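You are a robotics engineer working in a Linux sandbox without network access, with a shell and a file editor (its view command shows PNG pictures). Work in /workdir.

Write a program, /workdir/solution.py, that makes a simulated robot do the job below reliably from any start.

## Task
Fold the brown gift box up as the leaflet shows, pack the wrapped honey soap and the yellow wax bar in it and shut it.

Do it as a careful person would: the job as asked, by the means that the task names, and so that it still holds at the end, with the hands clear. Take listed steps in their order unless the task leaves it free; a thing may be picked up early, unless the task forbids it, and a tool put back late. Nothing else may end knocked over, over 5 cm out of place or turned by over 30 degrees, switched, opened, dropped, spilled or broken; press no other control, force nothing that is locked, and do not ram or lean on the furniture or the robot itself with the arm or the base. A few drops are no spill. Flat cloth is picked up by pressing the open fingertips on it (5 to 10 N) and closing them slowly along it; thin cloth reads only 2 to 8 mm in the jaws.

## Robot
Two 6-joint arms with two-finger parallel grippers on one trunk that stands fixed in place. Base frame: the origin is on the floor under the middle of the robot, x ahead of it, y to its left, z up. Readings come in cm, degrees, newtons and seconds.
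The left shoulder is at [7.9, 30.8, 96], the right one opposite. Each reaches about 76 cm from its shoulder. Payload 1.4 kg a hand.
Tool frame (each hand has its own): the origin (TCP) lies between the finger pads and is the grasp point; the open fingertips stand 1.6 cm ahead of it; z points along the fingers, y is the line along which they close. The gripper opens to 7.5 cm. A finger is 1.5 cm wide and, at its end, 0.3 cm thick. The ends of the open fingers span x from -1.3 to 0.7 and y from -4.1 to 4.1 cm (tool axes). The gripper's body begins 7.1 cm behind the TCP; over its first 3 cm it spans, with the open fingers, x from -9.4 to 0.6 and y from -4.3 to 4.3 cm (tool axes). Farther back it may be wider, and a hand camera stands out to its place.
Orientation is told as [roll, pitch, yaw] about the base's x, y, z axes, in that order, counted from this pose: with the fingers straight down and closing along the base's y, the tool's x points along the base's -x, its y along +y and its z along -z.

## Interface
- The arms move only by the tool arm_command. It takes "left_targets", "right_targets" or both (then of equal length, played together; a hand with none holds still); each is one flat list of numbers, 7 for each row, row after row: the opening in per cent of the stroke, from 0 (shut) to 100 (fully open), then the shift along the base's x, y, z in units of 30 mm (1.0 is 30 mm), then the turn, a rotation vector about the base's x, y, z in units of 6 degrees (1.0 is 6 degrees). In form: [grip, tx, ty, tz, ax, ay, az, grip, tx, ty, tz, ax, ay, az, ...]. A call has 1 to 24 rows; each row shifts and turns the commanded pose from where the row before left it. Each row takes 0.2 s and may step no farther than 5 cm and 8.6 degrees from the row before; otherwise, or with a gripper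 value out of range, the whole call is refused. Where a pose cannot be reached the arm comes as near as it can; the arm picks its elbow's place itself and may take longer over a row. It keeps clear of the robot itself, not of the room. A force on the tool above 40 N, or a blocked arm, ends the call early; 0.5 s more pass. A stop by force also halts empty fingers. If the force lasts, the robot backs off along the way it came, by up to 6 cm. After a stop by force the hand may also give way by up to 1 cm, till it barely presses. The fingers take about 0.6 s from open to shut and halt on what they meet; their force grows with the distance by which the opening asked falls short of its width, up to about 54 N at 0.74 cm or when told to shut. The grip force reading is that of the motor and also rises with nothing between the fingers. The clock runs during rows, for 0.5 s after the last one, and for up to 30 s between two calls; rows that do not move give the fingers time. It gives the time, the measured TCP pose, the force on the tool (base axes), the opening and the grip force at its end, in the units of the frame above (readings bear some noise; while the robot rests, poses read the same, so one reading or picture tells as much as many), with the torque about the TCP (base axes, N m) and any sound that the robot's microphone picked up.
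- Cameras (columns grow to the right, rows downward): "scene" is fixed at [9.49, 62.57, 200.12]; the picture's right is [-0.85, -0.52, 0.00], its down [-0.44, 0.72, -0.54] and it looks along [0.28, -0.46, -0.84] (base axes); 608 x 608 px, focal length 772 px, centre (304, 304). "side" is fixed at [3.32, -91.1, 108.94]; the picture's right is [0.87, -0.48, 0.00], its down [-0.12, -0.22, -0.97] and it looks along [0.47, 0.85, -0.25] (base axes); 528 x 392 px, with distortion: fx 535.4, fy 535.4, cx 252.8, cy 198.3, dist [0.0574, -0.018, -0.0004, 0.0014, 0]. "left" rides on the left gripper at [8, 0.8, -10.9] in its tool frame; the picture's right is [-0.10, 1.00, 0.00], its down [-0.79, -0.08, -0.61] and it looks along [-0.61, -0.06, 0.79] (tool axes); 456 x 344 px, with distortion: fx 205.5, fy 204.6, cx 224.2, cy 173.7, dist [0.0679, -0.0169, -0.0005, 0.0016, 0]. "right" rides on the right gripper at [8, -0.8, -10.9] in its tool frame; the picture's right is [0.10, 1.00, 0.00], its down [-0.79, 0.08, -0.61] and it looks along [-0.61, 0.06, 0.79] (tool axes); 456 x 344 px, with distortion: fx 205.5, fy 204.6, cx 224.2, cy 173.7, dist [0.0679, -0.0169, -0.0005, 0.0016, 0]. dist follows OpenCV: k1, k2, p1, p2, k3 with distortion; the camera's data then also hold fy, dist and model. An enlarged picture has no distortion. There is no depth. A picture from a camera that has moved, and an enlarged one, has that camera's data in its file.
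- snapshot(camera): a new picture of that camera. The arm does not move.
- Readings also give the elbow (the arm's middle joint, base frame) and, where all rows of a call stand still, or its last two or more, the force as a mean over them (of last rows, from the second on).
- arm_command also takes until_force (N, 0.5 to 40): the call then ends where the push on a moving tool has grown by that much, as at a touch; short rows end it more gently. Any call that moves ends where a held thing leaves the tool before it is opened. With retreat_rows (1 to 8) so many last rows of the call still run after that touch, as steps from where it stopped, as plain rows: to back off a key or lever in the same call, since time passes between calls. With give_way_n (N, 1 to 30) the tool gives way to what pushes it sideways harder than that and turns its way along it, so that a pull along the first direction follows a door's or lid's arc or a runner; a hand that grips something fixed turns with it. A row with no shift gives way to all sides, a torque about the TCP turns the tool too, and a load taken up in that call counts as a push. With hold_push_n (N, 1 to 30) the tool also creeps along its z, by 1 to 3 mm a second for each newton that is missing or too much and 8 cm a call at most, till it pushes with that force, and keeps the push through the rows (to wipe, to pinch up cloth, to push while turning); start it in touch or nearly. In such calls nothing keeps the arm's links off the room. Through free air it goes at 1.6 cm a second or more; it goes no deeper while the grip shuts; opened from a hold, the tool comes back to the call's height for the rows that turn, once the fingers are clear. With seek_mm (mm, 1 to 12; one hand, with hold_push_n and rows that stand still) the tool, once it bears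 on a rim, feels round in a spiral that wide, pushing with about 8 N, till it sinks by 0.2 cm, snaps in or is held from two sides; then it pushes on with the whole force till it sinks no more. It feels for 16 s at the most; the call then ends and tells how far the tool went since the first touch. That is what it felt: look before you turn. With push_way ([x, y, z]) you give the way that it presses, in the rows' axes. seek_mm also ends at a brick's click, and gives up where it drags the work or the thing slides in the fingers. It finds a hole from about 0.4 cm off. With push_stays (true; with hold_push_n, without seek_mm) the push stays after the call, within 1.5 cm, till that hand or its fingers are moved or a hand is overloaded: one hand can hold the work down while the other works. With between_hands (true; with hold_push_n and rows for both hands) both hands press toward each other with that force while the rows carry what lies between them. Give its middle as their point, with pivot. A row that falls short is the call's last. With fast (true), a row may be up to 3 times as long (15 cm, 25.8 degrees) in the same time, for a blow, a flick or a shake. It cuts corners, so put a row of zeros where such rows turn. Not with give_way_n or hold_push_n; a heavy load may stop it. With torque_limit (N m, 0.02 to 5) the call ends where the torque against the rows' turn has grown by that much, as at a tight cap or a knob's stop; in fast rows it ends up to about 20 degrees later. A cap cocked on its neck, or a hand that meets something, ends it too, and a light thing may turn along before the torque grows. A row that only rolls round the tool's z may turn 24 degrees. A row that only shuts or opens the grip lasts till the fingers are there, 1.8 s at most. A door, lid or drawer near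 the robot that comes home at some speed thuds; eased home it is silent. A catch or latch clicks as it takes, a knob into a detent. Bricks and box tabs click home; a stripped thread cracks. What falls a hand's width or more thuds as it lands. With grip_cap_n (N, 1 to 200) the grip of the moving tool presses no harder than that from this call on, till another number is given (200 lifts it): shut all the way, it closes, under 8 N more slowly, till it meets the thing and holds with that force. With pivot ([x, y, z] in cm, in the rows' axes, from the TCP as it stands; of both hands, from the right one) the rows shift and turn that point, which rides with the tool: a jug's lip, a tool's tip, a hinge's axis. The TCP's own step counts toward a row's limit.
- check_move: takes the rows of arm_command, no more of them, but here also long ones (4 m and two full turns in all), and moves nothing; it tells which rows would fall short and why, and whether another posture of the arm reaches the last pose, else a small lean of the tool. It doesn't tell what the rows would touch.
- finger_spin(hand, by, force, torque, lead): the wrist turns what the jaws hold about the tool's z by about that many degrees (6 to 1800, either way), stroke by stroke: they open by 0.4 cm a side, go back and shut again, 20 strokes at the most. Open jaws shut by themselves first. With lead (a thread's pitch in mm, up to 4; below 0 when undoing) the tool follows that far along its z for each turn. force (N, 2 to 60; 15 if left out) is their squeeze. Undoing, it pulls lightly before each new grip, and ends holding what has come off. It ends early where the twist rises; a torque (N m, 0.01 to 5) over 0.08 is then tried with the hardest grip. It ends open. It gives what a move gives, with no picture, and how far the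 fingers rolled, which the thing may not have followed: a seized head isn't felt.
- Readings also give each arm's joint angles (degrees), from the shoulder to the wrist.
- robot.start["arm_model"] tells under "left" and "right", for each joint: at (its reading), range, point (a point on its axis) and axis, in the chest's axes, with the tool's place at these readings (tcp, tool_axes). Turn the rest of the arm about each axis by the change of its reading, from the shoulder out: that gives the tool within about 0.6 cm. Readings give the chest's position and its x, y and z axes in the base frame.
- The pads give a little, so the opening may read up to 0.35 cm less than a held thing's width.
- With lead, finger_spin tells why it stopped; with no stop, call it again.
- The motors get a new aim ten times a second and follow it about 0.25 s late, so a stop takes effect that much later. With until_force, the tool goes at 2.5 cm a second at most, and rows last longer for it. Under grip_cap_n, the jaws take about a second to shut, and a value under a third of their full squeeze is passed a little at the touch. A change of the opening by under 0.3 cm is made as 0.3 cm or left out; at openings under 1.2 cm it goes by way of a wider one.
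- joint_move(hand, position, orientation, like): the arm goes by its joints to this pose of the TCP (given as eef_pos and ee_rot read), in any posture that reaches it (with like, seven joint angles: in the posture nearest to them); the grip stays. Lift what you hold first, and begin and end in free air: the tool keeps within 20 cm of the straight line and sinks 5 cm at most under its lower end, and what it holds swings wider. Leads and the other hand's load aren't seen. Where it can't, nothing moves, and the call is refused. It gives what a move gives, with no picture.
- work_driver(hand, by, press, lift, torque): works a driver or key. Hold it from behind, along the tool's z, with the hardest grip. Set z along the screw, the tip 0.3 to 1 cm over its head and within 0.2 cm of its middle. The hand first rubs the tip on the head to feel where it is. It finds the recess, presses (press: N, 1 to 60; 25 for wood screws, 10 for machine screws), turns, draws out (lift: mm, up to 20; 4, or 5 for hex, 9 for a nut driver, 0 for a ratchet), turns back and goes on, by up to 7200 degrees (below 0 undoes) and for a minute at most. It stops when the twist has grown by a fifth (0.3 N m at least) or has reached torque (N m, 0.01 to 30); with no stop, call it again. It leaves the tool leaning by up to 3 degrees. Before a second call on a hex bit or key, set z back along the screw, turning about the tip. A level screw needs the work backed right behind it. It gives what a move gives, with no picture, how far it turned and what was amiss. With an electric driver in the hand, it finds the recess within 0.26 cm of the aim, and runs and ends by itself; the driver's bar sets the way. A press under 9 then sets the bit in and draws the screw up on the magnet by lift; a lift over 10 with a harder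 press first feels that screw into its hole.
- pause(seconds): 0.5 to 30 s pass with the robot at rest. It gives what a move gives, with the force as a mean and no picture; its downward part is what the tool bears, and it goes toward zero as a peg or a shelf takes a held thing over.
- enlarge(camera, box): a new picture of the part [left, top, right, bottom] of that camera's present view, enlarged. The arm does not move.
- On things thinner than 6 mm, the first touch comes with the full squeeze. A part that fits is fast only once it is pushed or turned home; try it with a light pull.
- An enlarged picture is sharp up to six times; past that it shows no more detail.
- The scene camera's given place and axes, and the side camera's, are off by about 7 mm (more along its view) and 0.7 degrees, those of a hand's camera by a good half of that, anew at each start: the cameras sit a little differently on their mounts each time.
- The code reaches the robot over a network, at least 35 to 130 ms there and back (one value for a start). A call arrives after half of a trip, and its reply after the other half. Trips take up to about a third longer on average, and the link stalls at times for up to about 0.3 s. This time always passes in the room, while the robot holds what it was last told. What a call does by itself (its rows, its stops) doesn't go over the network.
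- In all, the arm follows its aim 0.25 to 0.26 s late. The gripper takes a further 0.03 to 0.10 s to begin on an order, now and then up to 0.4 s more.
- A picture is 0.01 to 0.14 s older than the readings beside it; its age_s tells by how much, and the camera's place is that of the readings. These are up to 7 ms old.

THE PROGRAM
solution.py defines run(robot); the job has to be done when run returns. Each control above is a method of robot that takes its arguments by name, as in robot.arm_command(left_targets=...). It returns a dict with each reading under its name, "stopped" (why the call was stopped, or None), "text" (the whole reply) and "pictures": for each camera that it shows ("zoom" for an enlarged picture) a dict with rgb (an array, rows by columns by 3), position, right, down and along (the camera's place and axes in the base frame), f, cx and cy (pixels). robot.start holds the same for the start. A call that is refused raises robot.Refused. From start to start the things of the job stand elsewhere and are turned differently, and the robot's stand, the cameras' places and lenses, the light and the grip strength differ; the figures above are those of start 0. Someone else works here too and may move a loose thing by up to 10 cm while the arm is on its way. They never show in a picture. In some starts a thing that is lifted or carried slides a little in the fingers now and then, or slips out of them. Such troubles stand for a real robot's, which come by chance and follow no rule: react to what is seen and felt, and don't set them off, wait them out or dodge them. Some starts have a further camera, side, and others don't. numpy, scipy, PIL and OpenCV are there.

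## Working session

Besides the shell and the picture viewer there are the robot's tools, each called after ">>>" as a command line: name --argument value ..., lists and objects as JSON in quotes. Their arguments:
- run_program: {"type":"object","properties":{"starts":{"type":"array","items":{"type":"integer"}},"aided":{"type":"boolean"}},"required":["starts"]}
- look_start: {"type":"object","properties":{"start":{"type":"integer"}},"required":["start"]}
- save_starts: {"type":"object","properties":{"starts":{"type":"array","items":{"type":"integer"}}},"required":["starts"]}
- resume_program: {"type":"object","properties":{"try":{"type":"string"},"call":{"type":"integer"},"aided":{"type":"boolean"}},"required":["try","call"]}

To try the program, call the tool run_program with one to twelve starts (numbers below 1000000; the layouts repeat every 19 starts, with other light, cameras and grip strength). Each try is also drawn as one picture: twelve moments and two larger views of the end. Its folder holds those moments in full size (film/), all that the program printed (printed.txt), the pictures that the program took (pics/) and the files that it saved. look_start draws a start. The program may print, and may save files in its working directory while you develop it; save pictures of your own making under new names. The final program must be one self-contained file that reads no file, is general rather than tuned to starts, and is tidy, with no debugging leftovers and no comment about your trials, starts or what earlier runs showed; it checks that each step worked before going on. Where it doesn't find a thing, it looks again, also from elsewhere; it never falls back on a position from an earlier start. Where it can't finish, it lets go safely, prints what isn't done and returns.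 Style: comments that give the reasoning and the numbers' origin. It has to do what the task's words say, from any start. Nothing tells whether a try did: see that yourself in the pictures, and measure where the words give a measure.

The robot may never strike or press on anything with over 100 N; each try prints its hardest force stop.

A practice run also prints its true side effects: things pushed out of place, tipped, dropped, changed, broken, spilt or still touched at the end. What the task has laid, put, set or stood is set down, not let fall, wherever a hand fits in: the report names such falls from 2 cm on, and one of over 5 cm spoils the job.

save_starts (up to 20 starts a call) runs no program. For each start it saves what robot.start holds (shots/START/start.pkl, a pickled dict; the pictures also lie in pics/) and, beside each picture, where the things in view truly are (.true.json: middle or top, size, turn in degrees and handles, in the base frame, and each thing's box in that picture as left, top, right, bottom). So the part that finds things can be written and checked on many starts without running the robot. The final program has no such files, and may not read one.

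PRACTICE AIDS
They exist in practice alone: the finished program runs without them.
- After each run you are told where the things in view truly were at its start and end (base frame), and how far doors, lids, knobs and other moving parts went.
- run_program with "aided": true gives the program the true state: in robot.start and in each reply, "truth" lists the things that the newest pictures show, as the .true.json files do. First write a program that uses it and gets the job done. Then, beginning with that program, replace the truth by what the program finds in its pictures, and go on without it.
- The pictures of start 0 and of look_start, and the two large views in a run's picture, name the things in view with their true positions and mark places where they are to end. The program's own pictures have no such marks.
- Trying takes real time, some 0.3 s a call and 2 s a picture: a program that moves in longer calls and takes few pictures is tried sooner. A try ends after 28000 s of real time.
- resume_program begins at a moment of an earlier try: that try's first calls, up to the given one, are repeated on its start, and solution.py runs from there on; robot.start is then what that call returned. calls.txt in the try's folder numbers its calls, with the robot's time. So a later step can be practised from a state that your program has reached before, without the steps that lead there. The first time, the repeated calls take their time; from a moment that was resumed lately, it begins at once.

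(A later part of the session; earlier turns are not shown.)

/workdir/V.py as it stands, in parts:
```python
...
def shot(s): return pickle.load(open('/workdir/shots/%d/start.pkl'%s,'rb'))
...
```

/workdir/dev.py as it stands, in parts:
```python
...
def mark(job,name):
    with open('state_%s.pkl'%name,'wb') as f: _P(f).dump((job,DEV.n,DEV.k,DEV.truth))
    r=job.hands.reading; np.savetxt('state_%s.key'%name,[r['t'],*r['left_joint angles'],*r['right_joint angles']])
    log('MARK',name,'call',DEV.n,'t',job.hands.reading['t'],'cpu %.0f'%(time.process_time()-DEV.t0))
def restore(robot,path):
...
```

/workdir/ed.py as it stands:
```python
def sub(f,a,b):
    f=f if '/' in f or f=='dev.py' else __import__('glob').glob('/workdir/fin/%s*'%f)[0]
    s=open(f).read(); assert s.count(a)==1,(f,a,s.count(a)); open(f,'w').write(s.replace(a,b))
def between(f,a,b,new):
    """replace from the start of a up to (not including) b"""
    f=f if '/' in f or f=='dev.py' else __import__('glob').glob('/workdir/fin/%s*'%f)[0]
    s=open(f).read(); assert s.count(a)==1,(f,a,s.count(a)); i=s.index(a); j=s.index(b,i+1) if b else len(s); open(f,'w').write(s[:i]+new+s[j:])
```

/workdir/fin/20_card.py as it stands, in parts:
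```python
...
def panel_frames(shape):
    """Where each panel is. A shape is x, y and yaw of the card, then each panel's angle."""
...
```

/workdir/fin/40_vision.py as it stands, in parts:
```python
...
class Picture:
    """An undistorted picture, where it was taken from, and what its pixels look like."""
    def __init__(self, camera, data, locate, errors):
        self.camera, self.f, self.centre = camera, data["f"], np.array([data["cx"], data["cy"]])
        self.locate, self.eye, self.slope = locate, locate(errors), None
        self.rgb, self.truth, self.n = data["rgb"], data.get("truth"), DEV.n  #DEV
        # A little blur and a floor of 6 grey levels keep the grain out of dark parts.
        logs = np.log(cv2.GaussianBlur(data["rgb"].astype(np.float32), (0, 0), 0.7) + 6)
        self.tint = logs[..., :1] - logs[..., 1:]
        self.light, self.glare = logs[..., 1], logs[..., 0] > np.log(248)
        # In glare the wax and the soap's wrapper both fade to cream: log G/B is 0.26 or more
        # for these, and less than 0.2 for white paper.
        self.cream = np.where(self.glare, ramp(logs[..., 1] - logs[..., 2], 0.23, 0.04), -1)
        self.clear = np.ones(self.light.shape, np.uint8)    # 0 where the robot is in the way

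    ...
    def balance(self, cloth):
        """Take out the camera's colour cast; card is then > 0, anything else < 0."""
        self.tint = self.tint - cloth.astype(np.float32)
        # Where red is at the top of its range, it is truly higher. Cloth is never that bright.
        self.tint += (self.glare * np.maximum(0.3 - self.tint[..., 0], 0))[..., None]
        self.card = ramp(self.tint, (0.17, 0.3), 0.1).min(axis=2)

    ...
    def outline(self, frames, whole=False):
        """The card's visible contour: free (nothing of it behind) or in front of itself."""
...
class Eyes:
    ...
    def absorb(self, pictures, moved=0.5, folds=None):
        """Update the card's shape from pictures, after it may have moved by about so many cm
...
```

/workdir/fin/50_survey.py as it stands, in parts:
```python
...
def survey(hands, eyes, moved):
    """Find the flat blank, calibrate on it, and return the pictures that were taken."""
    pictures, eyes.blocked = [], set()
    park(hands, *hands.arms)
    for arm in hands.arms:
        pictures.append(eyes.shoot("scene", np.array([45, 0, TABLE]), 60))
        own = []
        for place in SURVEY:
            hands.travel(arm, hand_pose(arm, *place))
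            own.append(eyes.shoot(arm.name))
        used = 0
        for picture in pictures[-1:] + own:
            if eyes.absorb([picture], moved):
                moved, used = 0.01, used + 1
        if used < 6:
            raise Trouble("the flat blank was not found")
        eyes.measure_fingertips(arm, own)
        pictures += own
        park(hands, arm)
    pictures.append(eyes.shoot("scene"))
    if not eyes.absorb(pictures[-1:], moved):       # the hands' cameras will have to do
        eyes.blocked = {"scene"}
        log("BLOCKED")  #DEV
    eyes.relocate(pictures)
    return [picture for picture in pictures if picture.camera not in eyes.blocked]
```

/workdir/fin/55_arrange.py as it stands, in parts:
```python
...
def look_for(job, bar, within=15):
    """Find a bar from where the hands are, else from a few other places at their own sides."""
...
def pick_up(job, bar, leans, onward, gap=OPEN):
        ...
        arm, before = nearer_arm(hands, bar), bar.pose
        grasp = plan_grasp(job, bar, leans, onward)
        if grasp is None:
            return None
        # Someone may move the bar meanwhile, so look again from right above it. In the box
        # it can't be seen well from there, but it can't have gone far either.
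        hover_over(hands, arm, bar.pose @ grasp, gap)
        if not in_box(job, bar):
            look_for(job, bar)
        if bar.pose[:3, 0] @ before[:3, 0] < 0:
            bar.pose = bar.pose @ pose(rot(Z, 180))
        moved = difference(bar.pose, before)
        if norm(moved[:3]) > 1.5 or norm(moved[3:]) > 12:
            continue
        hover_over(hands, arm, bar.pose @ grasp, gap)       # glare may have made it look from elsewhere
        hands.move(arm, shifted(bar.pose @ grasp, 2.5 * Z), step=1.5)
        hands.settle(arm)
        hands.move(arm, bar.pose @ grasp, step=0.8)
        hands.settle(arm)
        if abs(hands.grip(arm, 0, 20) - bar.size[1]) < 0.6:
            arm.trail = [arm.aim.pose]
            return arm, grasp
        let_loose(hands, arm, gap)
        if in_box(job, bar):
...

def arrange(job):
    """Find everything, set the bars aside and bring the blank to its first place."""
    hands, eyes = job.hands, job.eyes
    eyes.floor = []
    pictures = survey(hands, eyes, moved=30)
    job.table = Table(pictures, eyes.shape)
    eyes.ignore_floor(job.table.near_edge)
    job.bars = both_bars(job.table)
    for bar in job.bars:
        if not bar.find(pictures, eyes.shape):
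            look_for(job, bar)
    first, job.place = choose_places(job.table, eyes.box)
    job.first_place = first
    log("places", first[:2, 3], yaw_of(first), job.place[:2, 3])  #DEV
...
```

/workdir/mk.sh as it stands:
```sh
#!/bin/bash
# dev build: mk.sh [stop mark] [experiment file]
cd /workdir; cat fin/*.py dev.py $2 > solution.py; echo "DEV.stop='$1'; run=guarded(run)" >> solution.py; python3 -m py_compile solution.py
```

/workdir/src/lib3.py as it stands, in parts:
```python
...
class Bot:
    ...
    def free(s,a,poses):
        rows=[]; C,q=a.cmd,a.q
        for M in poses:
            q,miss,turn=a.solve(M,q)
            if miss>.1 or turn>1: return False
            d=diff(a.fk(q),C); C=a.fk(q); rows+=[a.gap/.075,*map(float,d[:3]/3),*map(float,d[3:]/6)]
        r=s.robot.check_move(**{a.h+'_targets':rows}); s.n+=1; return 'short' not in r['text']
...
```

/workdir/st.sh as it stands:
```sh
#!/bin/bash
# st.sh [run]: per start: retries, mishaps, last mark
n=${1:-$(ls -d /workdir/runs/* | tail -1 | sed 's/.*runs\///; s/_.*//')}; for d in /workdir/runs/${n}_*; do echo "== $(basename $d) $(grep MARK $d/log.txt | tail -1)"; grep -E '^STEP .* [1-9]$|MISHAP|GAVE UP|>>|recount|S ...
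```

>>> run_program --starts '[358,361,364,365,366,367,368,369,370,371]' --aided true

```text
start 358: the program ran to its end; ended at 1210 s after 670 calls; force stops 0; side effects: none; picture: runs/123_start358/film.png
truly, at the start (base frame, cm): brown gift box middle [42.6, -4.9, 74.1], turned -51.0 degrees; wrapped honey soap middle [24.4, 34.5, 75.0], turned -150.0 degrees; brown gift box inside top [42.9, -4.6, 74.3], turned -51.0 degrees; yellow wax bar middle [35.3, -30.1, 74.8], turned 12.0 degrees; brown gift box left inner wall middle [30.4, 10.2, 74.1], turned to 0.0 degrees (shut 90.0, open 0.0); brown gift box left wall top middle [32.6, 7.6, 74.1], turned to 0.0 degrees (shut 90.0, open 0.0); brown gift box left outer wall middle [34.8, 4.9, 74.1], turned to -0.0 degrees (shut 90.0, open 0.0); brown gift box right front ear middle [43.2, -19.0, 74.1], turned to -0.0 degrees (shut 90.0, open 0.0); brown gift box front wall middle [36.0, -10.2, 74.1], turned to 0.0 degrees (shut 90.0, open 0.0); brown gift box left back ear middle [42.0, 9.2, 74.1], turned to 0.0 degrees (shut 90.0, open 0.0); brown gift box left front ear middle [28.9, -1.3, 74.1], turned to -0.0 degrees (shut 90.0, open 0.0); brown gift box right outer wall middle [50.4, -14.6, 74.1], turned to -0.0 degrees (shut 90.0, open 0.0); brown gift box right wall top middle [52.6, -17.3, 74.1], turned to 0.0 degrees (shut 90.0, open 0.0); brown gift box left lid wing middle [49.2, 13.9, 74.1], turned to 0.0 degrees (shut 90.0, open 0.0); brown gift box right inner wall middle [54.8, -20.0, 74.1], turned to 0.0 degrees (shut 90.0, open 0.0); brown gift box back wall middle [49.3, 0.5, 74.1], turned to -0.0 degrees (shut 90.0, open 0.0)
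truly, at the end (base frame, cm): brown gift box middle [38.0, 0.2, 74.1], turned -89.0 degrees; wrapped honey soap middle [38.9, 3.1, 75.3], turned -179.0 degrees; brown gift box inside top [38.4, 0.2, 74.3], turned -89.0 degrees; yellow wax bar middle [38.8, -3.3, 75.1], turned 1.0 degrees; brown gift box left wall top middle [37.9, 9.2, 80.5], turned to 82.4 degrees (shut 90.0, open 0.0); brown gift box left outer wall middle [37.9, 9.6, 77.3], turned to 89.6 degrees (shut 90.0, open 0.0); brown gift box right wall top middle [38.1, -8.8, 80.5], turned to 81.2 degrees (shut 90.0, open 0.0); brown gift box left front ear middle [34.8, 9.2, 77.2], turned to 89.5 degrees (shut 90.0, open 0.0); brown gift box left inner wall middle [37.9, 8.8, 77.4], turned to 96.8 degrees (shut 90.0, open 0.0); brown gift box left back ear middle [40.8, 9.3, 77.1], turned to 89.5 degrees (shut 90.0, open 0.0); brown gift box left lid wing middle [38.0, 8.0, 77.9], turned to 100.7 degrees (shut 90.0, open 0.0); brown gift box right outer wall middle [38.1, -9.1, 77.3], turned to 89.6 degrees (shut 90.0, open 0.0); brown gift box right front ear middle [35.1, -8.8, 77.2], turned to 89.5 degrees (shut 90.0, open 0.0); brown gift box right inner wall middle [38.1, -8.4, 77.5], turned to 98.1 degrees (shut 90.0, open 0.0); brown gift box right back ear middle [41.1, -8.8, 77.1], turned to 89.5 degrees (shut 90.0, open 0.0); brown gift box right lid wing middle [38.2, -7.5, 78.0], turned to 103.1 degrees (shut 90.0, open 0.0)
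truly, parts that move: brown gift box left inner wall turns from 90 (shut) to 0 (open) degrees: 0 at the start, 0 to 107.9 on the way, 96.8 at the end; brown gift box left wall top turns from 90 (shut) to 0 (open) degrees: 0 at the start, -0.1 to 99.2 on the way, 82.4 at the end; brown gift box left outer wall turns from 90 (shut) to 0 (open) degrees: -0 at the start, -0 to 90.4 on the way, 89.6 at the end; brown gift box right front ear turns from 90 (shut) to 0 (open) degrees: -0 at the start, -11.6 to 148.9 on the way, 89.5 at the end; brown gift box front wall turns from 90 (shut) to 0 (open) degrees: 0 at the start, 0 to 140.5 on the way, 89.3 at the end; brown gift box left back ear turns from 90 (shut) to 0 (open) degrees: 0 at the start, -19.3 to 141 on the way, 89.5 at the end; brown gift box left front ear turns from 90 (shut) to 0 (open) degrees: -0 at the start, -11.6 to 147.9 on the way, 89.5 at the end; brown gift box right outer wall turns from 90 (shut) to 0 (open) degrees: -0 at the start, -0 to 90.4 on the way, 89.6 at the end
The box is folded, packed and shut.

start 361: the program ran to its end; ended at 1237 s after 654 calls; force stops 0; side effects: none; picture: runs/123_start361/film.png
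truly, at the start (base frame, cm): brown gift box middle [43.5, -10.7, 74.1], turned -52.0 degrees; wrapped honey soap middle [69.2, 17.1, 75.0], turned -170.0 degrees; brown gift box inside top [43.8, -10.4, 74.3], turned -52.0 degrees; yellow wax bar middle [55.1, -43.3, 74.8], turned -160.0 degrees; brown gift box right front ear middle [43.8, -24.8, 74.1], turned to -0.0 degrees (shut 90.0, open 0.0); brown gift box left inner wall middle [31.7, 4.7, 74.1], turned to 0.0 degrees (shut 90.0, open 0.0)
truly, at the end (base frame, cm): brown gift box middle [37.0, 0.7, 74.1], turned -90.0 degrees; wrapped honey soap middle [38.0, 3.5, 75.3], turned -179.0 degrees; brown gift box inside top [37.4, 0.7, 74.3], turned -90.0 degrees; yellow wax bar middle [37.7, -3.0, 75.1], turned 178.0 degrees; brown gift box left wall top middle [37.0, 9.7, 80.5], turned to 81.9 degrees (shut 90.0, open 0.0); brown gift box left outer wall middle [37.0, 10.1, 77.3], turned to 89.6 degrees (shut 90.0, open 0.0); brown gift box right wall top middle [37.0, -8.3, 80.5], turned to 82.1 degrees (shut 90.0, open 0.0); brown gift box left front ear middle [34.0, 9.7, 77.2], turned to 89.5 degrees (shut 90.0, open 0.0); brown gift box left inner wall middle [37.0, 9.4, 77.4], turned to 97.4 degrees (shut 90.0, open 0.0); brown gift box left back ear middle [40.0, 9.7, 77.1], turned to 89.5 degrees (shut 90.0, open 0.0); brown gift box left lid wing middle [37.1, 8.5, 77.9], turned to 99.9 degrees (shut 90.0, open 0.0); brown gift box right outer wall middle [37.0, -8.6, 77.3], turned to 89.6 degrees (shut 90.0, open 0.0); brown gift box right front ear middle [33.9, -8.3, 77.2], turned to 89.5 degrees (shut 90.0, open 0.0); brown gift box right inner wall middle [37.0, -7.9, 77.4], turned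 to 97.2 degrees (shut 90.0, open 0.0); brown gift box right back ear middle [39.9, -8.3, 77.1], turned to 89.5 degrees (shut 90.0, open 0.0); brown gift box right lid wing middle [37.1, -7.0, 78.0], turned to 103.0 degrees (shut 90.0, open 0.0)
truly, parts that move: brown gift box right front ear turns from 90 (shut) to 0 (open) degrees: -0 at the start, -8 to 146.8 on the way, 89.5 at the end; brown gift box left inner wall turns from 90 (shut) to 0 (open) degrees: 0 at the start, 0 to 110.1 on the way, 97.4 at the end; brown gift box left lid wing turns from 90 (shut) to 0 (open) degrees: 0 at the start, 0 to 166.6 on the way, 99.9 at the end; brown gift box left back ear turns from 90 (shut) to 0 (open) degrees: 0 at the start, -21.5 to 140.1 on the way, 89.5 at the end; brown gift box left wall top turns from 90 (shut) to 0 (open) degrees: 0 at the start, -0.1 to 99.3 on the way, 81.9 at the end; brown gift box left outer wall turns from 90 (shut) to 0 (open) degrees: -0 at the start, -0.5 to 90.4 on the way, 89.6 at the end; brown gift box front wall turns from 90 (shut) to 0 (open) degrees: 0 at the start, 0 to 138.8 on the way, 89.3 at the end; brown gift box right wall top turns from 90 (shut) to 0 (open) degrees: 0 at the start, 0 to 98.9 on the way, 82.1 at the end
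The box is folded, packed and shut.

start 364: the program ran to its end; ended at 1229 s after 674 calls; force stops 0; side effects: none; picture: runs/123_start364/film.png
truly, at the start (base frame, cm): brown gift box middle [45.7, -14.7, 74.1], turned -32.0 degrees; wrapped honey soap middle [59.3, 33.1, 75.0], turned 125.0 degrees; brown gift box inside top [45.9, -14.3, 74.3], turned -32.0 degrees; yellow wax bar middle [59.4, -39.1, 74.8], turned 84.0 degrees; brown gift box front wall middle [41.2, -21.9, 74.1], turned to 0.0 degrees (shut 90.0, open 0.0); brown gift box left front ear middle [31.6, -15.8, 74.1], turned to -0.0 degrees (shut 90.0, open 0.0); brown gift box right front ear middle [50.9, -27.8, 74.1], turned to -0.0 degrees (shut 90.0, open 0.0)
truly, at the end (base frame, cm): brown gift box middle [36.9, 0.6, 74.1], turned -89.0 degrees; wrapped honey soap middle [37.7, 3.4, 75.3], turned -177.0 degrees; brown gift box inside top [37.3, 0.6, 74.3], turned -89.0 degrees; brown gift box left wall top middle [36.7, 9.6, 80.5], turned to 80.9 degrees (shut 90.0, open 0.0); brown gift box right wall top middle [37.1, -8.4, 80.5], turned to 81.0 degrees (shut 90.0, open 0.0); brown gift box left outer wall middle [36.7, 9.9, 77.3], turned to 89.6 degrees (shut 90.0, open 0.0); brown gift box left front ear middle [33.7, 9.5, 77.2], turned to 89.5 degrees (shut 90.0, open 0.0); brown gift box left inner wall middle [36.7, 9.2, 77.5], turned to 98.4 degrees (shut 90.0, open 0.0); brown gift box right outer wall middle [37.1, -8.8, 77.3], turned to 89.6 degrees (shut 90.0, open 0.0); brown gift box left back ear middle [39.7, 9.7, 77.1], turned to 89.5 degrees (shut 90.0, open 0.0); brown gift box right front ear middle [34.1, -8.5, 77.2],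 turned to 89.5 degrees (shut 90.0, open 0.0); brown gift box left lid wing middle [36.9, 8.3, 78.0], turned to 102.9 degrees (shut 90.0, open 0.0); brown gift box right inner wall middle [37.1, -8.0, 77.5], turned to 98.3 degrees (shut 90.0, open 0.0); brown gift box right back ear middle [40.1, -8.3, 77.1], turned to 89.5 degrees (shut 90.0, open 0.0); brown gift box right lid wing middle [37.2, -7.2, 77.9], turned to 100.9 degrees (shut 90.0, open 0.0); brown gift box lid middle [36.9, 0.6, 80.2], turned to 91.3 degrees (shut 90.0, open 0.0)
truly, parts that move: brown gift box front wall turns from 90 (shut) to 0 (open) degrees: 0 at the start, 0 to 138.1 on the way, 89.2 at the end; brown gift box left front ear turns from 90 (shut) to 0 (open) degrees: -0 at the start, -6.5 to 147.4 on the way, 89.5 at the end; brown gift box right front ear turns from 90 (shut) to 0 (open) degrees: -0 at the start, -6.5 to 148.3 on the way, 89.5 at the end; brown gift box left lid wing turns from 90 (shut) to 0 (open) degrees: 0 at the start, 0 to 171.9 on the way, 102.9 at the end; brown gift box left back ear turns from 90 (shut) to 0 (open) degrees: 0 at the start, -14 to 141.9 on the way, 89.5 at the end; brown gift box tuck flap turns from 90 (shut) to 0 (open) degrees: -0 at the start, -0 to 115.2 on the way, 88.2 at the end; brown gift box right outer wall turns from 90 (shut) to 0 (open) degrees: -0 at the start, -0.1 to 90.4 on the way, 89.6 at the end; brown gift box right wall top turns from 90 (shut) to 0 (open) degrees: 0 at the start, -0.1 to 93.9 on the way, 81 at the end
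The box is folded, packed and shut.

start 365: the program ran to its end; ended at 1212 s after 669 calls; force stops 0; side effects: none; picture: runs/123_start365/film.png
truly, at the start (base frame, cm): brown gift box middle [31.4, -1.7, 74.1], turned -27.0 degrees; wrapped honey soap middle [25.0, 23.5, 75.0], turned 52.0 degrees; brown gift box inside top [31.6, -1.3, 74.3], turned -27.0 degrees; yellow wax bar middle [23.0, -34.6, 74.8], turned 115.0 degrees; brown gift box left back ear middle [25.0, 10.9, 74.1], turned to 0.0 degrees (shut 90.0, open 0.0); brown gift box front wall middle [27.6, -9.3, 74.1], turned to 0.0 degrees (shut 90.0, open 0.0); brown gift box right front ear middle [37.8, -14.3, 74.1], turned to -0.0 degrees (shut 90.0, open 0.0); brown gift box left outer wall middle [20.2, 3.9, 74.1], turned to -0.0 degrees (shut 90.0, open 0.0); brown gift box left lid wing middle [29.6, 18.2, 74.1], turned to 0.0 degrees (shut 90.0, open 0.0); brown gift box left wall top middle [17.1, 5.5, 74.1], turned to -0.0 degrees (shut 90.0, open 0.0); brown gift box back wall middle [35.2, 6.0, 74.1], turned to -0.0 degrees (shut 90.0, open 0.0); brown gift box left inner wall middle [14.0, 7.0, 74.1], turned to 0.0 degrees (shut 90.0, open 0.0); brown gift box lid middle [39.0, 13.5, 74.1], turned to -0.0 degrees (shut 90.0, open 0.0); brown gift box right outer wall middle [42.6, -7.3, 74.1], turned to -0.0 degrees (shut 90.0, open 0.0); brown gift box left front ear middle [17.5, -4.1, 74.1], turned to -0.0 degrees (shut 90.0, open 0.0); brown gift box right wall top middle [45.7, -8.8, 74.1], turned to 0.0 degrees (shut 90.0, open 0.0)
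truly, at the end (base frame, cm): brown gift box middle [36.3, 1.1, 74.1], turned -90.0 degrees; wrapped honey soap middle [37.4, 3.6, 75.3], turned 1.0 degrees; brown gift box inside top [36.7, 1.1, 74.3], turned -90.0 degrees; yellow wax bar middle [37.1, -2.6, 75.1], turned -179.0 degrees; brown gift box left wall top middle [36.3, 10.1, 80.5], turned to 81.9 degrees (shut 90.0, open 0.0); brown gift box left outer wall middle [36.3, 10.4, 77.3], turned to 89.6 degrees (shut 90.0, open 0.0); brown gift box left front ear middle [33.2, 10.1, 77.2], turned to 89.5 degrees (shut 90.0, open 0.0); brown gift box left inner wall middle [36.3, 9.7, 77.4], turned to 97.4 degrees (shut 90.0, open 0.0); brown gift box right wall top middle [36.3, -7.9, 80.5], turned to 83.8 degrees (shut 90.0, open 0.0); brown gift box left back ear middle [39.3, 10.1, 77.1], turned to 89.5 degrees (shut 90.0, open 0.0); brown gift box left lid wing middle [36.4, 8.9, 77.9], turned to 100.4 degrees (shut 90.0, open 0.0); brown gift box right outer wall middle [36.3, -8.3, 77.3], turned to 89.6 degrees (shut 90.0, open 0.0); brown gift box right front ear middle [33.3, -7.9, 77.2], turned to 89.5 degrees (shut 90.0, open 0.0); brown gift box right inner wall middle [36.3, -7.6, 77.4], turned to 95.5 degrees (shut 90.0, open 0.0); brown gift box right back ear middle [39.3, -7.9, 77.1], turned to 89.5 degrees (shut 90.0, open 0.0); brown gift box right lid wing middle [36.5, -6.6, 77.9], turned to 101.7 degrees (shut 90.0, open 0.0)
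truly, parts that move: brown gift box left back ear turns from 90 (shut) to 0 (open) degrees: 0 at the start, -22.8 to 137.4 on the way, 89.5 at the end; brown gift box front wall turns from 90 (shut) to 0 (open) degrees: 0 at the start, 0 to 139.2 on the way, 89.3 at the end; brown gift box right front ear turns from 90 (shut) to 0 (open) degrees: -0 at the start, -8.8 to 146.3 on the way, 89.5 at the end; brown gift box left outer wall turns from 90 (shut) to 0 (open) degrees: -0 at the start, -0 to 90.4 on the way, 89.6 at the end; brown gift box left lid wing turns from 90 (shut) to 0 (open) degrees: 0 at the start, 0 to 167.6 on the way, 100.4 at the end; brown gift box left wall top turns from 90 (shut) to 0 (open) degrees: -0 at the start, -0.1 to 99.1 on the way, 81.9 at the end; brown gift box back wall turns from 90 (shut) to 0 (open) degrees: -0 at the start, -0.1 to 144.6 on the way, 91.1 at the end; brown gift box left inner wall turns from 90 (shut) to 0 (open) degrees: 0 at the start, 0 to 107 on the way, 97.4 at the end
The box is folded, packed and shut.

start 366: the program ran to its end; ended at 1236 s after 676 calls; force stops 0; side effects: none; picture: runs/123_start366/film.png
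truly, at the start (base frame, cm): brown gift box middle [55.5, 0.4, 74.1], turned 64.0 degrees; wrapped honey soap middle [54.9, 22.2, 75.0], turned 21.0 degrees; brown gift box inside top [55.1, 0.5, 74.3], turned 64.0 degrees; yellow wax bar middle [42.7, -31.6, 74.8], turned 129.0 degrees; brown gift box left lid wing middle [35.6, -1.7, 74.1], turned to 0.0 degrees (shut 90.0, open 0.0); brown gift box left back ear middle [42.9, -6.2, 74.1], turned to 0.0 degrees (shut 90.0, open 0.0); brown gift box left inner wall middle [47.0, -17.1, 74.1], turned to 0.0 degrees (shut 90.0, open 0.0); brown gift box left wall top middle [48.5, -14.0, 74.1], turned to 0.0 degrees (shut 90.0, open 0.0); brown gift box left outer wall middle [50.0, -10.9, 74.1], turned to -0.0 degrees (shut 90.0, open 0.0); brown gift box lid middle [40.2, 7.8, 74.1], turned to -0.0 degrees (shut 90.0, open 0.0); brown gift box back wall middle [47.8, 4.1, 74.1], turned to -0.0 degrees (shut 90.0, open 0.0); brown gift box tuck flap middle [33.0, 11.3, 74.1], turned to -0.0 degrees (shut 90.0, open 0.0); brown gift box left front ear middle [58.1, -13.5, 74.1], turned to -0.0 degrees (shut 90.0, open 0.0); brown gift box right lid wing middle [44.8, 17.2, 74.1], turned to 0.0 degrees (shut 90.0, open 0.0); brown gift box front wall middle [63.1, -3.3, 74.1], turned to 0.0 degrees (shut 90.0, open 0.0); brown gift box right back ear middle [52.9, 14.3, 74.1], turned to 0.0 degrees (shut 90.0, open 0.0)
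truly, at the end (base frame, cm): brown gift box middle [35.9, 0.7, 74.1], turned -88.0 degrees; wrapped honey soap middle [36.2, 3.4, 75.3], turned 1.0 degrees; brown gift box inside top [36.3, 0.7, 74.3], turned -88.0 degrees; yellow wax bar middle [36.8, -2.7, 75.1], turned -178.0 degrees; brown gift box left wall top middle [35.5, 9.7, 80.5], turned to 84.2 degrees (shut 90.0, open 0.0); brown gift box right wall top middle [36.2, -8.3, 80.5], turned to 84.7 degrees (shut 90.0, open 0.0); brown gift box left outer wall middle [35.5, 10.0, 77.3], turned to 89.6 degrees (shut 90.0, open 0.0); brown gift box left front ear middle [32.5, 9.6, 77.2], turned to 89.5 degrees (shut 90.0, open 0.0); brown gift box left inner wall middle [35.6, 9.3, 77.4], turned to 95.1 degrees (shut 90.0, open 0.0); brown gift box left back ear middle [38.5, 9.8, 77.1], turned to 89.5 degrees (shut 90.0, open 0.0); brown gift box right outer wall middle [36.2, -8.6, 77.3], turned to 89.6 degrees (shut 90.0, open 0.0); brown gift box right front ear middle [33.1, -8.4, 77.2], turned to 89.5 degrees (shut 90.0, open 0.0); brown gift box left lid wing middle [35.7, 8.4, 78.0], turned to 102.7 degrees (shut 90.0, open 0.0); brown gift box right inner wall middle [36.2, -7.9, 77.4], turned to 94.6 degrees (shut 90.0, open 0.0); brown gift box right back ear middle [39.1, -8.2, 77.1], turned to 89.5 degrees (shut 90.0, open 0.0); brown gift box right lid wing middle [36.3, -7.0, 77.9], turned to 101.0 degrees (shut 90.0, open 0.0)
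truly, parts that move: brown gift box left lid wing turns from 90 (shut) to 0 (open) degrees: 0 at the start, 0 to 171.9 on the way, 102.7 at the end; brown gift box left back ear turns from 90 (shut) to 0 (open) degrees: 0 at the start, -20.1 to 141.5 on the way, 89.5 at the end; brown gift box left inner wall turns from 90 (shut) to 0 (open) degrees: 0 at the start, -0.1 to 99.3 on the way, 95.1 at the end; brown gift box left wall top turns from 90 (shut) to 0 (open) degrees: 0 at the start, -0.3 to 99.3 on the way, 84.2 at the end; brown gift box left outer wall turns from 90 (shut) to 0 (open) degrees: -0 at the start, -0.5 to 90.4 on the way, 89.6 at the end; brown gift box lid turns from 90 (shut) to 0 (open) degrees: -0 at the start, -6.9 to 91.4 on the way, 91.4 at the end; brown gift box back wall turns from 90 (shut) to 0 (open) degrees: -0 at the start, -0.1 to 143.7 on the way, 91.1 at the end; brown gift box tuck flap turns from 90 (shut) to 0 (open) degrees: -0 at the start, -0 to 115.2 on the way, 88.2 at the end
The box is folded, packed and shut.

start 367: the simulator could not run this start; take another

start 368: the program ran to its end; ended at 1322 s after 699 calls; force stops 0; side effects: none; picture: runs/123_start368/film.png
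truly, at the start (base frame, cm): brown gift box middle [45.3, 1.1, 74.1], turned -137.0 degrees; wrapped honey soap middle [45.3, 24.6, 75.0], turned 4.0 degrees; brown gift box inside top [45.6, 0.8, 74.3], turned -137.0 degrees; yellow wax bar middle [41.9, -31.4, 74.8], turned 127.0 degrees; brown gift box front wall middle [39.5, 7.3, 74.1], turned to 0.0 degrees (shut 90.0, open 0.0); brown gift box left front ear middle [47.8, 15.0, 74.1], turned to -0.0 degrees (shut 90.0, open 0.0); brown gift box right front ear middle [31.3, -0.6, 74.1], turned to -0.0 degrees (shut 90.0, open 0.0); brown gift box left outer wall middle [54.4, 9.7, 74.1], turned to -0.0 degrees (shut 90.0, open 0.0); brown gift box left wall top middle [56.9, 12.1, 74.1], turned to 0.0 degrees (shut 90.0, open 0.0); brown gift box left inner wall middle [59.4, 14.4, 74.1], turned to 0.0 degrees (shut 90.0, open 0.0); brown gift box right outer wall middle [36.2, -7.5, 74.1], turned to -0.0 degrees (shut 90.0, open 0.0); brown gift box right wall top middle [33.7, -9.9, 74.1], turned to 0.0 degrees (shut 90.0, open 0.0); brown gift box back wall middle [51.2, -5.1, 74.1], turned to -0.0 degrees (shut 90.0, open 0.0); brown gift box left back ear middle [59.4, 2.8, 74.1], turned to 0.0 degrees (shut 90.0, open 0.0); brown gift box right inner wall middle [31.2, -12.2, 74.1], turned to 0.0 degrees (shut 90.0, open 0.0); brown gift box right back ear middle [42.8, -12.8, 74.1], turned to 0.0 degrees (shut 90.0, open 0.0)
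truly, at the end (base frame, cm): brown gift box middle [37.2, 0.0, 74.1], turned -89.0 degrees; wrapped honey soap middle [38.4, 2.5, 75.3], turned 0.0 degrees; brown gift box inside top [37.6, 0.0, 74.3], turned -89.0 degrees; yellow wax bar middle [37.7, -3.5, 75.1], turned 180.0 degrees; brown gift box right wall top middle [37.3, -9.0, 80.5], turned to 81.7 degrees (shut 90.0, open 0.0); brown gift box left wall top middle [37.2, 9.0, 80.5], turned to 84.9 degrees (shut 90.0, open 0.0); brown gift box right outer wall middle [37.3, -9.4, 77.3], turned to 89.6 degrees (shut 90.0, open 0.0); brown gift box right front ear middle [34.3, -9.1, 77.2], turned to 89.5 degrees (shut 90.0, open 0.0); brown gift box right inner wall middle [37.3, -8.7, 77.5], turned to 97.5 degrees (shut 90.0, open 0.0); brown gift box left outer wall middle [37.2, 9.3, 77.3], turned to 89.6 degrees (shut 90.0, open 0.0); brown gift box left front ear middle [34.1, 9.0, 77.2], turned to 89.5 degrees (shut 90.0, open 0.0); brown gift box right back ear middle [40.3, -9.0, 77.1], turned to 89.5 degrees (shut 90.0, open 0.0); brown gift box right lid wing middle [37.4, -7.7, 78.0], turned to 103.0 degrees (shut 90.0, open 0.0); brown gift box left inner wall middle [37.2, 8.6, 77.4], turned to 94.5 degrees (shut 90.0, open 0.0); brown gift box left back ear middle [40.1, 9.0, 77.1], turned to 89.5 degrees (shut 90.0, open 0.0); brown gift box left lid wing middle [37.3, 7.7, 77.9], turned to 101.6 degrees (shut 90.0, open 0.0)
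truly, parts that move: brown gift box front wall turns from 90 (shut) to 0 (open) degrees: 0 at the start, 0 to 138.5 on the way, 89.3 at the end; brown gift box left front ear turns from 90 (shut) to 0 (open) degrees: -0 at the start, -7.4 to 145.3 on the way, 89.5 at the end; brown gift box right front ear turns from 90 (shut) to 0 (open) degrees: -0 at the start, -7.4 to 148 on the way, 89.5 at the end; brown gift box left outer wall turns from 90 (shut) to 0 (open) degrees: -0 at the start, -0 to 90.4 on the way, 89.6 at the end; brown gift box left wall top turns from 90 (shut) to 0 (open) degrees: 0 at the start, -0.3 to 99.4 on the way, 84.9 at the end; brown gift box left inner wall turns from 90 (shut) to 0 (open) degrees: 0 at the start, -0.2 to 107.7 on the way, 94.5 at the end; brown gift box right outer wall turns from 90 (shut) to 0 (open) degrees: -0 at the start, -0.5 to 90.4 on the way, 89.6 at the end; brown gift box right wall top turns from 90 (shut) to 0 (open) degrees: 0 at the start, -0.1 to 98.9 on the way, 81.7 at the end
The box is folded, packed and shut.

start 369: the simulator could not run this start; take another

start 370: the program ran to its end; ended at 1254 s after 663 calls; force stops 0; side effects: none; picture: runs/123_start370/film.png
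truly, at the start (base frame, cm): brown gift box middle [36.1, 0.3, 74.1], turned -53.0 degrees; wrapped honey soap middle [36.4, 22.3, 75.0], turned 19.0 degrees; brown gift box inside top [36.4, 0.6, 74.3], turned -53.0 degrees; yellow wax bar middle [28.7, -21.8, 74.8], turned -19.0 degrees; brown gift box left outer wall middle [28.6, 10.3, 74.1], turned to -0.0 degrees (shut 90.0, open 0.0); brown gift box left wall top middle [26.5, 13.1, 74.1], turned to 0.0 degrees (shut 90.0, open 0.0); brown gift box left back ear middle [36.0, 14.5, 74.1], turned to 0.0 degrees (shut 90.0, open 0.0); brown gift box left inner wall middle [24.4, 15.8, 74.1], turned to 0.0 degrees (shut 90.0, open 0.0); brown gift box left front ear middle [22.5, 4.4, 74.1], turned to -0.0 degrees (shut 90.0, open 0.0); brown gift box left lid wing middle [43.3, 18.9, 74.1], turned to 0.0 degrees (shut 90.0, open 0.0); brown gift box back wall middle [42.9, 5.5, 74.1], turned to -0.0 degrees (shut 90.0, open 0.0); brown gift box front wall middle [29.3, -4.8, 74.1], turned to 0.0 degrees (shut 90.0, open 0.0); brown gift box lid middle [49.6, 10.5, 74.1], turned to -0.0 degrees (shut 90.0, open 0.0); brown gift box tuck flap middle [56.1, 15.3, 74.1], turned to -0.0 degrees (shut 90.0, open 0.0); brown gift box right back ear middle [49.7, -3.7, 74.1], turned to 0.0 degrees (shut 90.0, open 0.0); brown gift box right outer wall middle [43.6, -9.7, 74.1], turned to -0.0 degrees (shut 90.0, open 0.0)
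truly, at the end (base frame, cm): brown gift box middle [36.6, 0.3, 74.1], turned -89.0 degrees; wrapped honey soap middle [37.4, 2.9, 75.3], turned 1.0 degrees; brown gift box inside top [37.0, 0.3, 74.3], turned -89.0 degrees; yellow wax bar middle [37.2, -3.0, 75.1], turned 1.0 degrees; brown gift box left wall top middle [36.5, 9.4, 80.5], turned to 82.1 degrees (shut 90.0, open 0.0); brown gift box left outer wall middle [36.5, 9.7, 77.3], turned to 89.6 degrees (shut 90.0, open 0.0); brown gift box right wall top middle [36.7, -8.7, 80.5], turned to 83.9 degrees (shut 90.0, open 0.0); brown gift box left front ear middle [33.5, 9.3, 77.2], turned to 89.5 degrees (shut 90.0, open 0.0); brown gift box left inner wall middle [36.5, 9.0, 77.4], turned to 97.2 degrees (shut 90.0, open 0.0); brown gift box left back ear middle [39.5, 9.4, 77.1], turned to 89.5 degrees (shut 90.0, open 0.0); brown gift box left lid wing middle [36.6, 8.1, 77.9], turned to 101.0 degrees (shut 90.0, open 0.0); brown gift box right outer wall middle [36.7, -9.0, 77.3], turned to 89.6 degrees (shut 90.0, open 0.0); brown gift box right front ear middle [33.7, -8.7, 77.2], turned to 89.5 degrees (shut 90.0, open 0.0); brown gift box right inner wall middle [36.7, -8.3, 77.4], turned to 95.4 degrees (shut 90.0, open 0.0); brown gift box right back ear middle [39.7, -8.6, 77.1], turned to 89.5 degrees (shut 90.0, open 0.0); brown gift box right lid wing middle [36.8, -7.3, 78.0], turned to 102.9 degrees (shut 90.0, open 0.0)
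truly, parts that move: brown gift box left outer wall turns from 90 (shut) to 0 (open) degrees: -0 at the start, -0 to 90.4 on the way, 89.6 at the end; brown gift box left wall top turns from 90 (shut) to 0 (open) degrees: 0 at the start, -0.2 to 99.4 on the way, 82.1 at the end; brown gift box left back ear turns from 90 (shut) to 0 (open) degrees: 0 at the start, -21.8 to 141.2 on the way, 89.5 at the end; brown gift box left inner wall turns from 90 (shut) to 0 (open) degrees: 0 at the start, -0.1 to 110.2 on the way, 97.2 at the end; brown gift box left front ear turns from 90 (shut) to 0 (open) degrees: -0 at the start, -9.1 to 148.1 on the way, 89.5 at the end; brown gift box left lid wing turns from 90 (shut) to 0 (open) degrees: 0 at the start, 0 to 168.5 on the way, 101 at the end; brown gift box back wall turns from 90 (shut) to 0 (open) degrees: -0 at the start, -0 to 144.3 on the way, 91.2 at the end; brown gift box front wall turns from 90 (shut) to 0 (open) degrees: 0 at the start, 0 to 139.3 on the way, 89.2 at the end
The box is folded, packed and shut.

start 371: the program ran to its end; ended at 1183 s after 637 calls; force stops 0; side effects: none; picture: runs/123_start371/film.png
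truly, at the start (base frame, cm): brown gift box middle [39.4, -8.2, 74.1], turned -35.0 degrees; wrapped honey soap middle [35.3, 37.8, 75.0], turned 149.0 degrees; brown gift box inside top [39.6, -7.8, 74.3], turned -35.0 degrees; yellow wax bar middle [39.8, -30.2, 74.8], turned 74.0 degrees; brown gift box left inner wall middle [23.5, 3.0, 74.1], turned to 0.0 degrees (shut 90.0, open 0.0); brown gift box left wall top middle [26.3, 1.0, 74.1], turned to 0.0 degrees (shut 90.0, open 0.0); brown gift box left back ear middle [34.9, 5.3, 74.1], turned to 0.0 degrees (shut 90.0, open 0.0); brown gift box left outer wall middle [29.2, -1.0, 74.1], turned to -0.0 degrees (shut 90.0, open 0.0); brown gift box front wall middle [34.5, -15.1, 74.1], turned to 0.0 degrees (shut 90.0, open 0.0); brown gift box left front ear middle [25.3, -8.5, 74.1], turned to -0.0 degrees (shut 90.0, open 0.0); brown gift box left lid wing middle [40.5, 11.8, 74.1], turned to 0.0 degrees (shut 90.0, open 0.0); brown gift box right front ear middle [43.9, -21.6, 74.1], turned to -0.0 degrees (shut 90.0, open 0.0); brown gift box back wall middle [44.3, -1.1, 74.1], turned to -0.0 degrees (shut 90.0, open 0.0); brown gift box right outer wall middle [49.7, -15.3, 74.1], turned to -0.0 degrees (shut 90.0, open 0.0); brown gift box lid middle [49.1, 5.7, 74.1], turned to -0.0 degrees (shut 90.0, open 0.0); brown gift box right wall top middle [52.5, -17.3, 74.1], turned to 0.0 degrees (shut 90.0, open 0.0)
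truly, at the end (base frame, cm): brown gift box middle [37.9, 0.2, 74.1], turned -90.0 degrees; wrapped honey soap middle [38.9, 2.9, 75.3], turned 179.0 degrees; brown gift box inside top [38.3, 0.2, 74.3], turned -90.0 degrees; yellow wax bar middle [38.5, -3.4, 75.1], turned 0.0 degrees; brown gift box left wall top middle [37.9, 9.2, 80.5], turned to 82.3 degrees (shut 90.0, open 0.0); brown gift box right wall top middle [37.8, -8.8, 80.5], turned to 82.4 degrees (shut 90.0, open 0.0); brown gift box left outer wall middle [37.9, 9.5, 77.3], turned to 89.6 degrees (shut 90.0, open 0.0); brown gift box left front ear middle [34.9, 9.2, 77.2], turned to 89.5 degrees (shut 90.0, open 0.0); brown gift box left inner wall middle [37.9, 8.8, 77.4], turned to 97.0 degrees (shut 90.0, open 0.0); brown gift box right outer wall middle [37.8, -9.2, 77.3], turned to 89.6 degrees (shut 90.0, open 0.0); brown gift box left back ear middle [40.9, 9.2, 77.1], turned to 89.5 degrees (shut 90.0, open 0.0); brown gift box right front ear middle [34.7, -8.8, 77.2], turned to 89.5 degrees (shut 90.0, open 0.0); brown gift box left lid wing middle [38.0, 8.0, 77.9], turned to 99.8 degrees (shut 90.0, open 0.0); brown gift box right inner wall middle [37.8, -8.5, 77.4], turned to 96.9 degrees (shut 90.0, open 0.0); brown gift box right back ear middle [40.8, -8.8, 77.1], turned to 89.5 degrees (shut 90.0, open 0.0); brown gift box right lid wing middle [37.9, -7.5, 78.0], turned to 102.5 degrees (shut 90.0, open 0.0)
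truly, parts that move: brown gift box left inner wall turns from 90 (shut) to 0 (open) degrees: 0 at the start, 0 to 109.1 on the way, 97 at the end; brown gift box left wall top turns from 90 (shut) to 0 (open) degrees: 0 at the start, -0.1 to 99.4 on the way, 82.3 at the end; brown gift box left back ear turns from 90 (shut) to 0 (open) degrees: 0 at the start, -19 to 140.9 on the way, 89.5 at the end; brown gift box left outer wall turns from 90 (shut) to 0 (open) degrees: -0 at the start, -0 to 90.4 on the way, 89.6 at the end; brown gift box front wall turns from 90 (shut) to 0 (open) degrees: 0 at the start, 0 to 137.8 on the way, 89.3 at the end; brown gift box left front ear turns from 90 (shut) to 0 (open) degrees: -0 at the start, -6 to 148.1 on the way, 89.5 at the end; brown gift box left lid wing turns from 90 (shut) to 0 (open) degrees: 0 at the start, 0 to 166.9 on the way, 99.8 at the end; brown gift box right front ear turns from 90 (shut) to 0 (open) degrees: -0 at the start, -6 to 146.5 on the way, 89.5 at the end
The box is folded, packed and shut.
```

```bash
cd /workdir && ./st.sh
```

```text
== 123_start358 MARK shut call 670 t 1209.30 cpu 84
BLOCKED
BLOCKED
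  >> 383 stopped in row 1 (right hand): the held thing left the tool; the commanded pose is now the measured one
SLACK left stopped in row 1 (right hand): the held thing left the tool; the commanded pose is now the measured one
recount left True 0.2 -0.1 0.3
  >> 441 stopped in row 1 (left hand): the held thing left the tool; the commanded pose is now the measured one
SLACK right stopped in row 1 (left hand): the held thing left the tool; the commanded pose is now the measured one
recount right True 0.3 0.1 0.3
STEP pack the soap and the wax bar 1
PEEK end 670 38.0 0.2 -89.0 0.0 Rwi=103 Lwi=101
== 123_start361 MARK shut call 654 t 1236.00 cpu 86
STEP pack the soap and the wax bar 1
PEEK end 654 37.0 0.7 -90.0 0.0 Rwi=103 Lwi=100
== 123_start364 MARK shut call 674 t 1228.10 cpu 76
BLOCKED
STEP pack the soap and the wax bar 1
PEEK end 674 36.9 0.6 -89.0 0.0 Rwi=101 Lwi=103
== 123_start365 MARK shut call 669 t 1211.20 cpu 96
BLOCKED
STEP pack the soap and the wax bar 1
PEEK end 669 36.3 1.1 -90.0 0.0 Rwi=102 Lwi=100
== 123_start366 MARK shut call 676 t 1234.80 cpu 83
BLOCKED
  >> 447 stopped in row 1 (left hand): the held thing left the tool; the commanded pose is now the measured one
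SLACK right stopped in row 1 (left hand): the held thing left the tool; the commanded pose is now the measured one
recount right True 0.3 0.3 0.2
STEP pack the soap and the wax bar 1
PEEK end 676 35.9 0.7 -88.0 0.0 Rto=85 Rwi=101 Lwi=103
== 123_start367 
== 123_start368 MARK shut call 699 t 1320.70 cpu 84
  >> 384 stopped in row 1 (right hand): the held thing left the tool; the commanded pose is now the measured one
SLACK left stopped in row 1 (right hand): the held thing left the tool; the commanded pose is now the measured one
recount left True 0.1 -0.4 0.4
STEP pack the soap and the wax bar 1
PEEK end 699 37.2 0.0 -89.0 0.0 Rwi=103 Lto=85 Lin=94 Lwi=102
== 123_start369 MARK A call 144 t 168.10 cpu 9
== 123_start370 MARK shut call 663 t 1252.80 cpu 86
STEP pack the soap and the wax bar 1
PEEK end 663 36.6 0.3 -89.0 0.0 Rwi=103 Lwi=101
== 123_start371 MARK shut call 637 t 1182.60 cpu 85
  >> 409 stopped in row 1 (left hand): the held thing left the tool; the commanded pose is now the measured one
SLACK right stopped in row 1 (left hand): the held thing left the tool; the commanded pose is now the measured one
recount right True 0.2 0.2 0.3
STEP pack the soap and the wax bar 1
PEEK end 637 37.9 0.2 -90.0 0.0 Rwi=102 Lwi=100
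```

```bash
cd /workdir && for s in 358 364 365 366; do echo == $s; grep -B2 BLOCKED runs/123_start$s/log.txt | cut -c1-100; done; for d in runs/123_start367 runs/123_start369 runs/114_start351 runs/114_start353; do echo "== $d: $(ls $d | wc -l) files"; tail -4 $d/log.txt | cut -c1-150; tail -2 $d/calls.txt; cat $d/printed.txt 2>/dev/null | tail -3; ls -t --full-time $d | head -3; ls -tr --full-time $d | head -2; ls $d/pics | tail -2; done; free -g; nproc; df -h /workdir | tail -1
```

```text
== 358
fit28 c51 s q0.00/219 box 41.5 -4.6 -51 (err -1.1 0.3 0)
fit29 c51 s q0.00/219 box 41.5 -4.6 -51 (err -1.1 0.3 0)
BLOCKED
--
fit75 c174 s q0.00/202 box 33.3 -0.5 3 (err -1.1 0.2 0)
fit76 c174 s q0.00/202 box 33.3 -0.5 3 (err -1.1 0.2 0)
BLOCKED
== 364
tips right -0.2 -0.3 0.7 -0.2 0.90
fit68 c182 s q0.00/0 box 32.8 0.1 6 (err -0.2 0.1 0)
BLOCKED
== 365
fit15 c49 s q0.70/60 box 31.4 -1.4 -26 (err -0.0 0.3 1)
tips right 0.5 -1.9 1.8 -2.0 4.24
BLOCKED
== 366
tips left -0.7 0.1 0.8 -0.2 1.76
tips right -0.5 -0.4 0.9 -0.5 2.32
BLOCKED
== runs/123_start367: 24 files
fit43 c129 lrs q0.96/376 box 32.7 0.8 -7 (err 0.1 0.3 0)
stroke 39.5 25.2 34.8 25.3 42.9 -8.7 45.0 -7.3 to 33.0 0.0 5.00
fit44 c137 lrs q0.96/296 box 33.3 0.5 5 (err 0.1 0.4 0)
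tips left -0.4 0.4 0.7 -0.5 1.71
total 1956
drwxr-xr-x 2 agent agent   4096 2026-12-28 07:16:25.640622910 +0000 pics
-rw-r--r-- 1 agent agent   1226 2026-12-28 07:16:08.295423430 +0000 log.txt
total 1956
-rw-r--r-- 1 agent agent 127955 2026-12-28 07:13:46.346627843 +0000 solution.py
215_zoom.json
215_zoom.png
== runs/123_start369: 20 files
STEP fold the back wall 0
tuck gap 6.98
fit62 c156 lrs q0.93/373 box 33.1 -0.0 176 (err -0.4 -0.1 -0) tuck=9[10]
tuck gap 6.79
total 4416
-rw-r--r-- 1 agent agent    1040 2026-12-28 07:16:28.219422579 +0000 log.txt
-rw-r--r-- 1 agent agent   71180 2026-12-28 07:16:13.340914821 +0000 fit062.jpg
total 4416
-rw-r--r-- 1 agent agent  127955 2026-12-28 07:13:46.695429480 +0000 solution.py
183_zoom.json
183_zoom.png
== runs/114_start351: 22 files
fit39 c105 lrs q0.95/427 box 35.0 0.3 -22 (err 0.4 -0.5 -1)
stroke 47.9 22.0 34.8 25.3 42.5 -11.6 45.0 -7.3 to 33.0 0.0 5.00
fit40 c113 lrs q0.96/364 box 33.0 0.7 3 (err 0.4 -0.5 -0)
tips left -0.8 0.0 0.5 -0.3 1.60
total 1732
drwxr-xr-x 2 agent agent   4096 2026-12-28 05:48:02.883649229 +0000 pics
-rw-r--r-- 1 agent agent   1040 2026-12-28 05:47:53.103649646 +0000 log.txt
total 1732
-rw-r--r-- 1 agent agent 126544 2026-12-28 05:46:13.324614369 +0000 solution.py
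177_zoom.json
177_zoom.png
== runs/114_start353: 25 files
fit39 c107 lrs q0.96/305 box 36.5 2.8 172 (err -0.8 0.5 1)
stroke 32.8 11.9 28.8 8.9 28.9 -21.4 26.8 -24.6 to 33.0 0.0 175.00
fit40 c115 lrs q0.95/237 box 33.3 0.4 175 (err -0.7 0.4 -0)
tips left -0.7 -0.1 0.7 -0.4 1.77
total 1776
drwxr-xr-x 2 agent agent   4096 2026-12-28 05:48:02.860333124 +0000 pics
-rw-r--r-- 1 agent agent   1204 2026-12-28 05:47:55.154533431 +0000 log.txt
total 1776
-rw-r--r-- 1 agent agent 126544 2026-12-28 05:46:13.880776639 +0000 solution.py
175_zoom.json
175_zoom.png
               total        used        free      shared  buff/cache   available
Mem:               3           0           2           0           0           3
Swap:              0           0           0
2
/dev/vda        252G   12G   70G  14% /tail: cannot open 'runs/123_start367/calls.txt' for reading: No such file or directory
tail: cannot open 'runs/123_start369/calls.txt' for reading: No such file or directory
tail: cannot open 'runs/114_start351/calls.txt' for reading: No such file or directory
tail: cannot open 'runs/114_start353/calls.txt' for reading: No such file or directory
```

```bash
cd /workdir && grep -n "def ramp" -A4 fin/10_geom.py; grep -n "\.glare\|\.cream" fin/*.py | cut -c1-120; python3 - <<'E'
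from ed import *
sub('50','''    if not eyes.absorb(pictures[-1:], moved):       # the hands' cameras will have to do
        eyes.blocked = {"scene"}
''','''    in_view = pictures[-1].outline(panel_frames(eyes.shape)).free.sum() > 100
    if not eyes.absorb(pictures[-1:], moved) and in_view:
        eyes.blocked = {"scene"}        # something is in its way; the hands' cameras will have to do
''')
sub('55','''def arrange(job):
    """Find everything, set the bars aside and bring the blank to its first place."""
    hands, eyes = job.hands, job.eyes
    eyes.floor = []
    pictures = survey(hands, eyes, moved=30)
''','''def take_stock(job):
    """Find the blank, the table and the bars."""
    eyes = job.eyes
    eyes.floor = []
    pictures = survey(job.hands, eyes, moved=30)
''')
sub('55','''            look_for(job, bar)
    first, job.place = choose_places''','''            look_for(job, bar)


def arrange(job):
    """Find everything, set the bars aside and bring the blank to its first place."""
    hands, eyes = job.hands, job.eyes
    take_stock(job)
    first, job.place = choose_places''')
sub('40','''self.light, self.glare = logs[..., 1], logs''','''self.light, self.glare = logs[..., 1].copy(), logs''')
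sub('40','''(0.17, 0.3), 0.1).min(axis=2)''','''(0.17, 0.3), 0.1).min(axis=2).astype(np.float32)''')
E
sed -i "s/'cpu %.0f'%(time.process_time()-DEV.t0))$/'cpu %.0f'%(time.process_time()-DEV.t0),'MB',__import__('resource').getrusage(0).ru_maxrss\/\/1024)/" dev.py; grep -n "ru_maxrss" dev.py | cut -c1-80; cat > t3.py <<'E'
from V import *
s=shot(0); d=s['pictures']['left']; p=Picture('left',d,lambda e:np.eye(4),None); p.balance(np.zeros(2))
print({k:(v.dtype,v.nbytes//1024) for k,v in vars(p).items() if isinstance(v,np.ndarray) and v.size>100})
E
python3 t3.py
```

```text
41:def ramp(values, at, width):
42-    """A soft threshold: -1 well under it, 1 well over it."""
43-    return np.clip((values - at) / width, -1, 1)
44-
45-
fin/40_vision.py:23:        self.light, self.glare = logs[..., 1], logs[..., 0] > np.log(248)
fin/40_vision.py:26:        self.cream = np.where(self.glare, ramp(logs[..., 1] - logs[..., 2], 0.23, 0.04), -1)
fin/40_vision.py:47:        self.tint += (self.glare * np.maximum(0.3 - self.tint[..., 0], 0))[..., None]
fin/45_table.py:27:    return np.maximum(yellow(picture), np.minimum(picture.cream, 0.5))
fin/45_table.py:37:    return np.minimum.reduce([soap_like(picture), ramp(picture.light, 4.3, 0.2), -picture.cream,
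53:    log('MARK',name,'call',DEV.n,'t',job.hands.reading['t'],'cpu %.0f'%(time.
62:        log('END calls',DEV.n,'cpu %.0f'%(time.process_time()-DEV.t0),'MB',__
{'rgb': (dtype('uint8'), 459), 'tint': (dtype('float32'), 1225), 'light': (dtype('float32'), 612), 'glare': (dtype('bool'), 153), 'cream': (dtype('float32'), 612), 'clear': (dtype('uint8'), 153), 'card': (dtype('float32'), 612)}
```

```bash
cd /workdir && ./mk.sh
```

```text
(no output)
```

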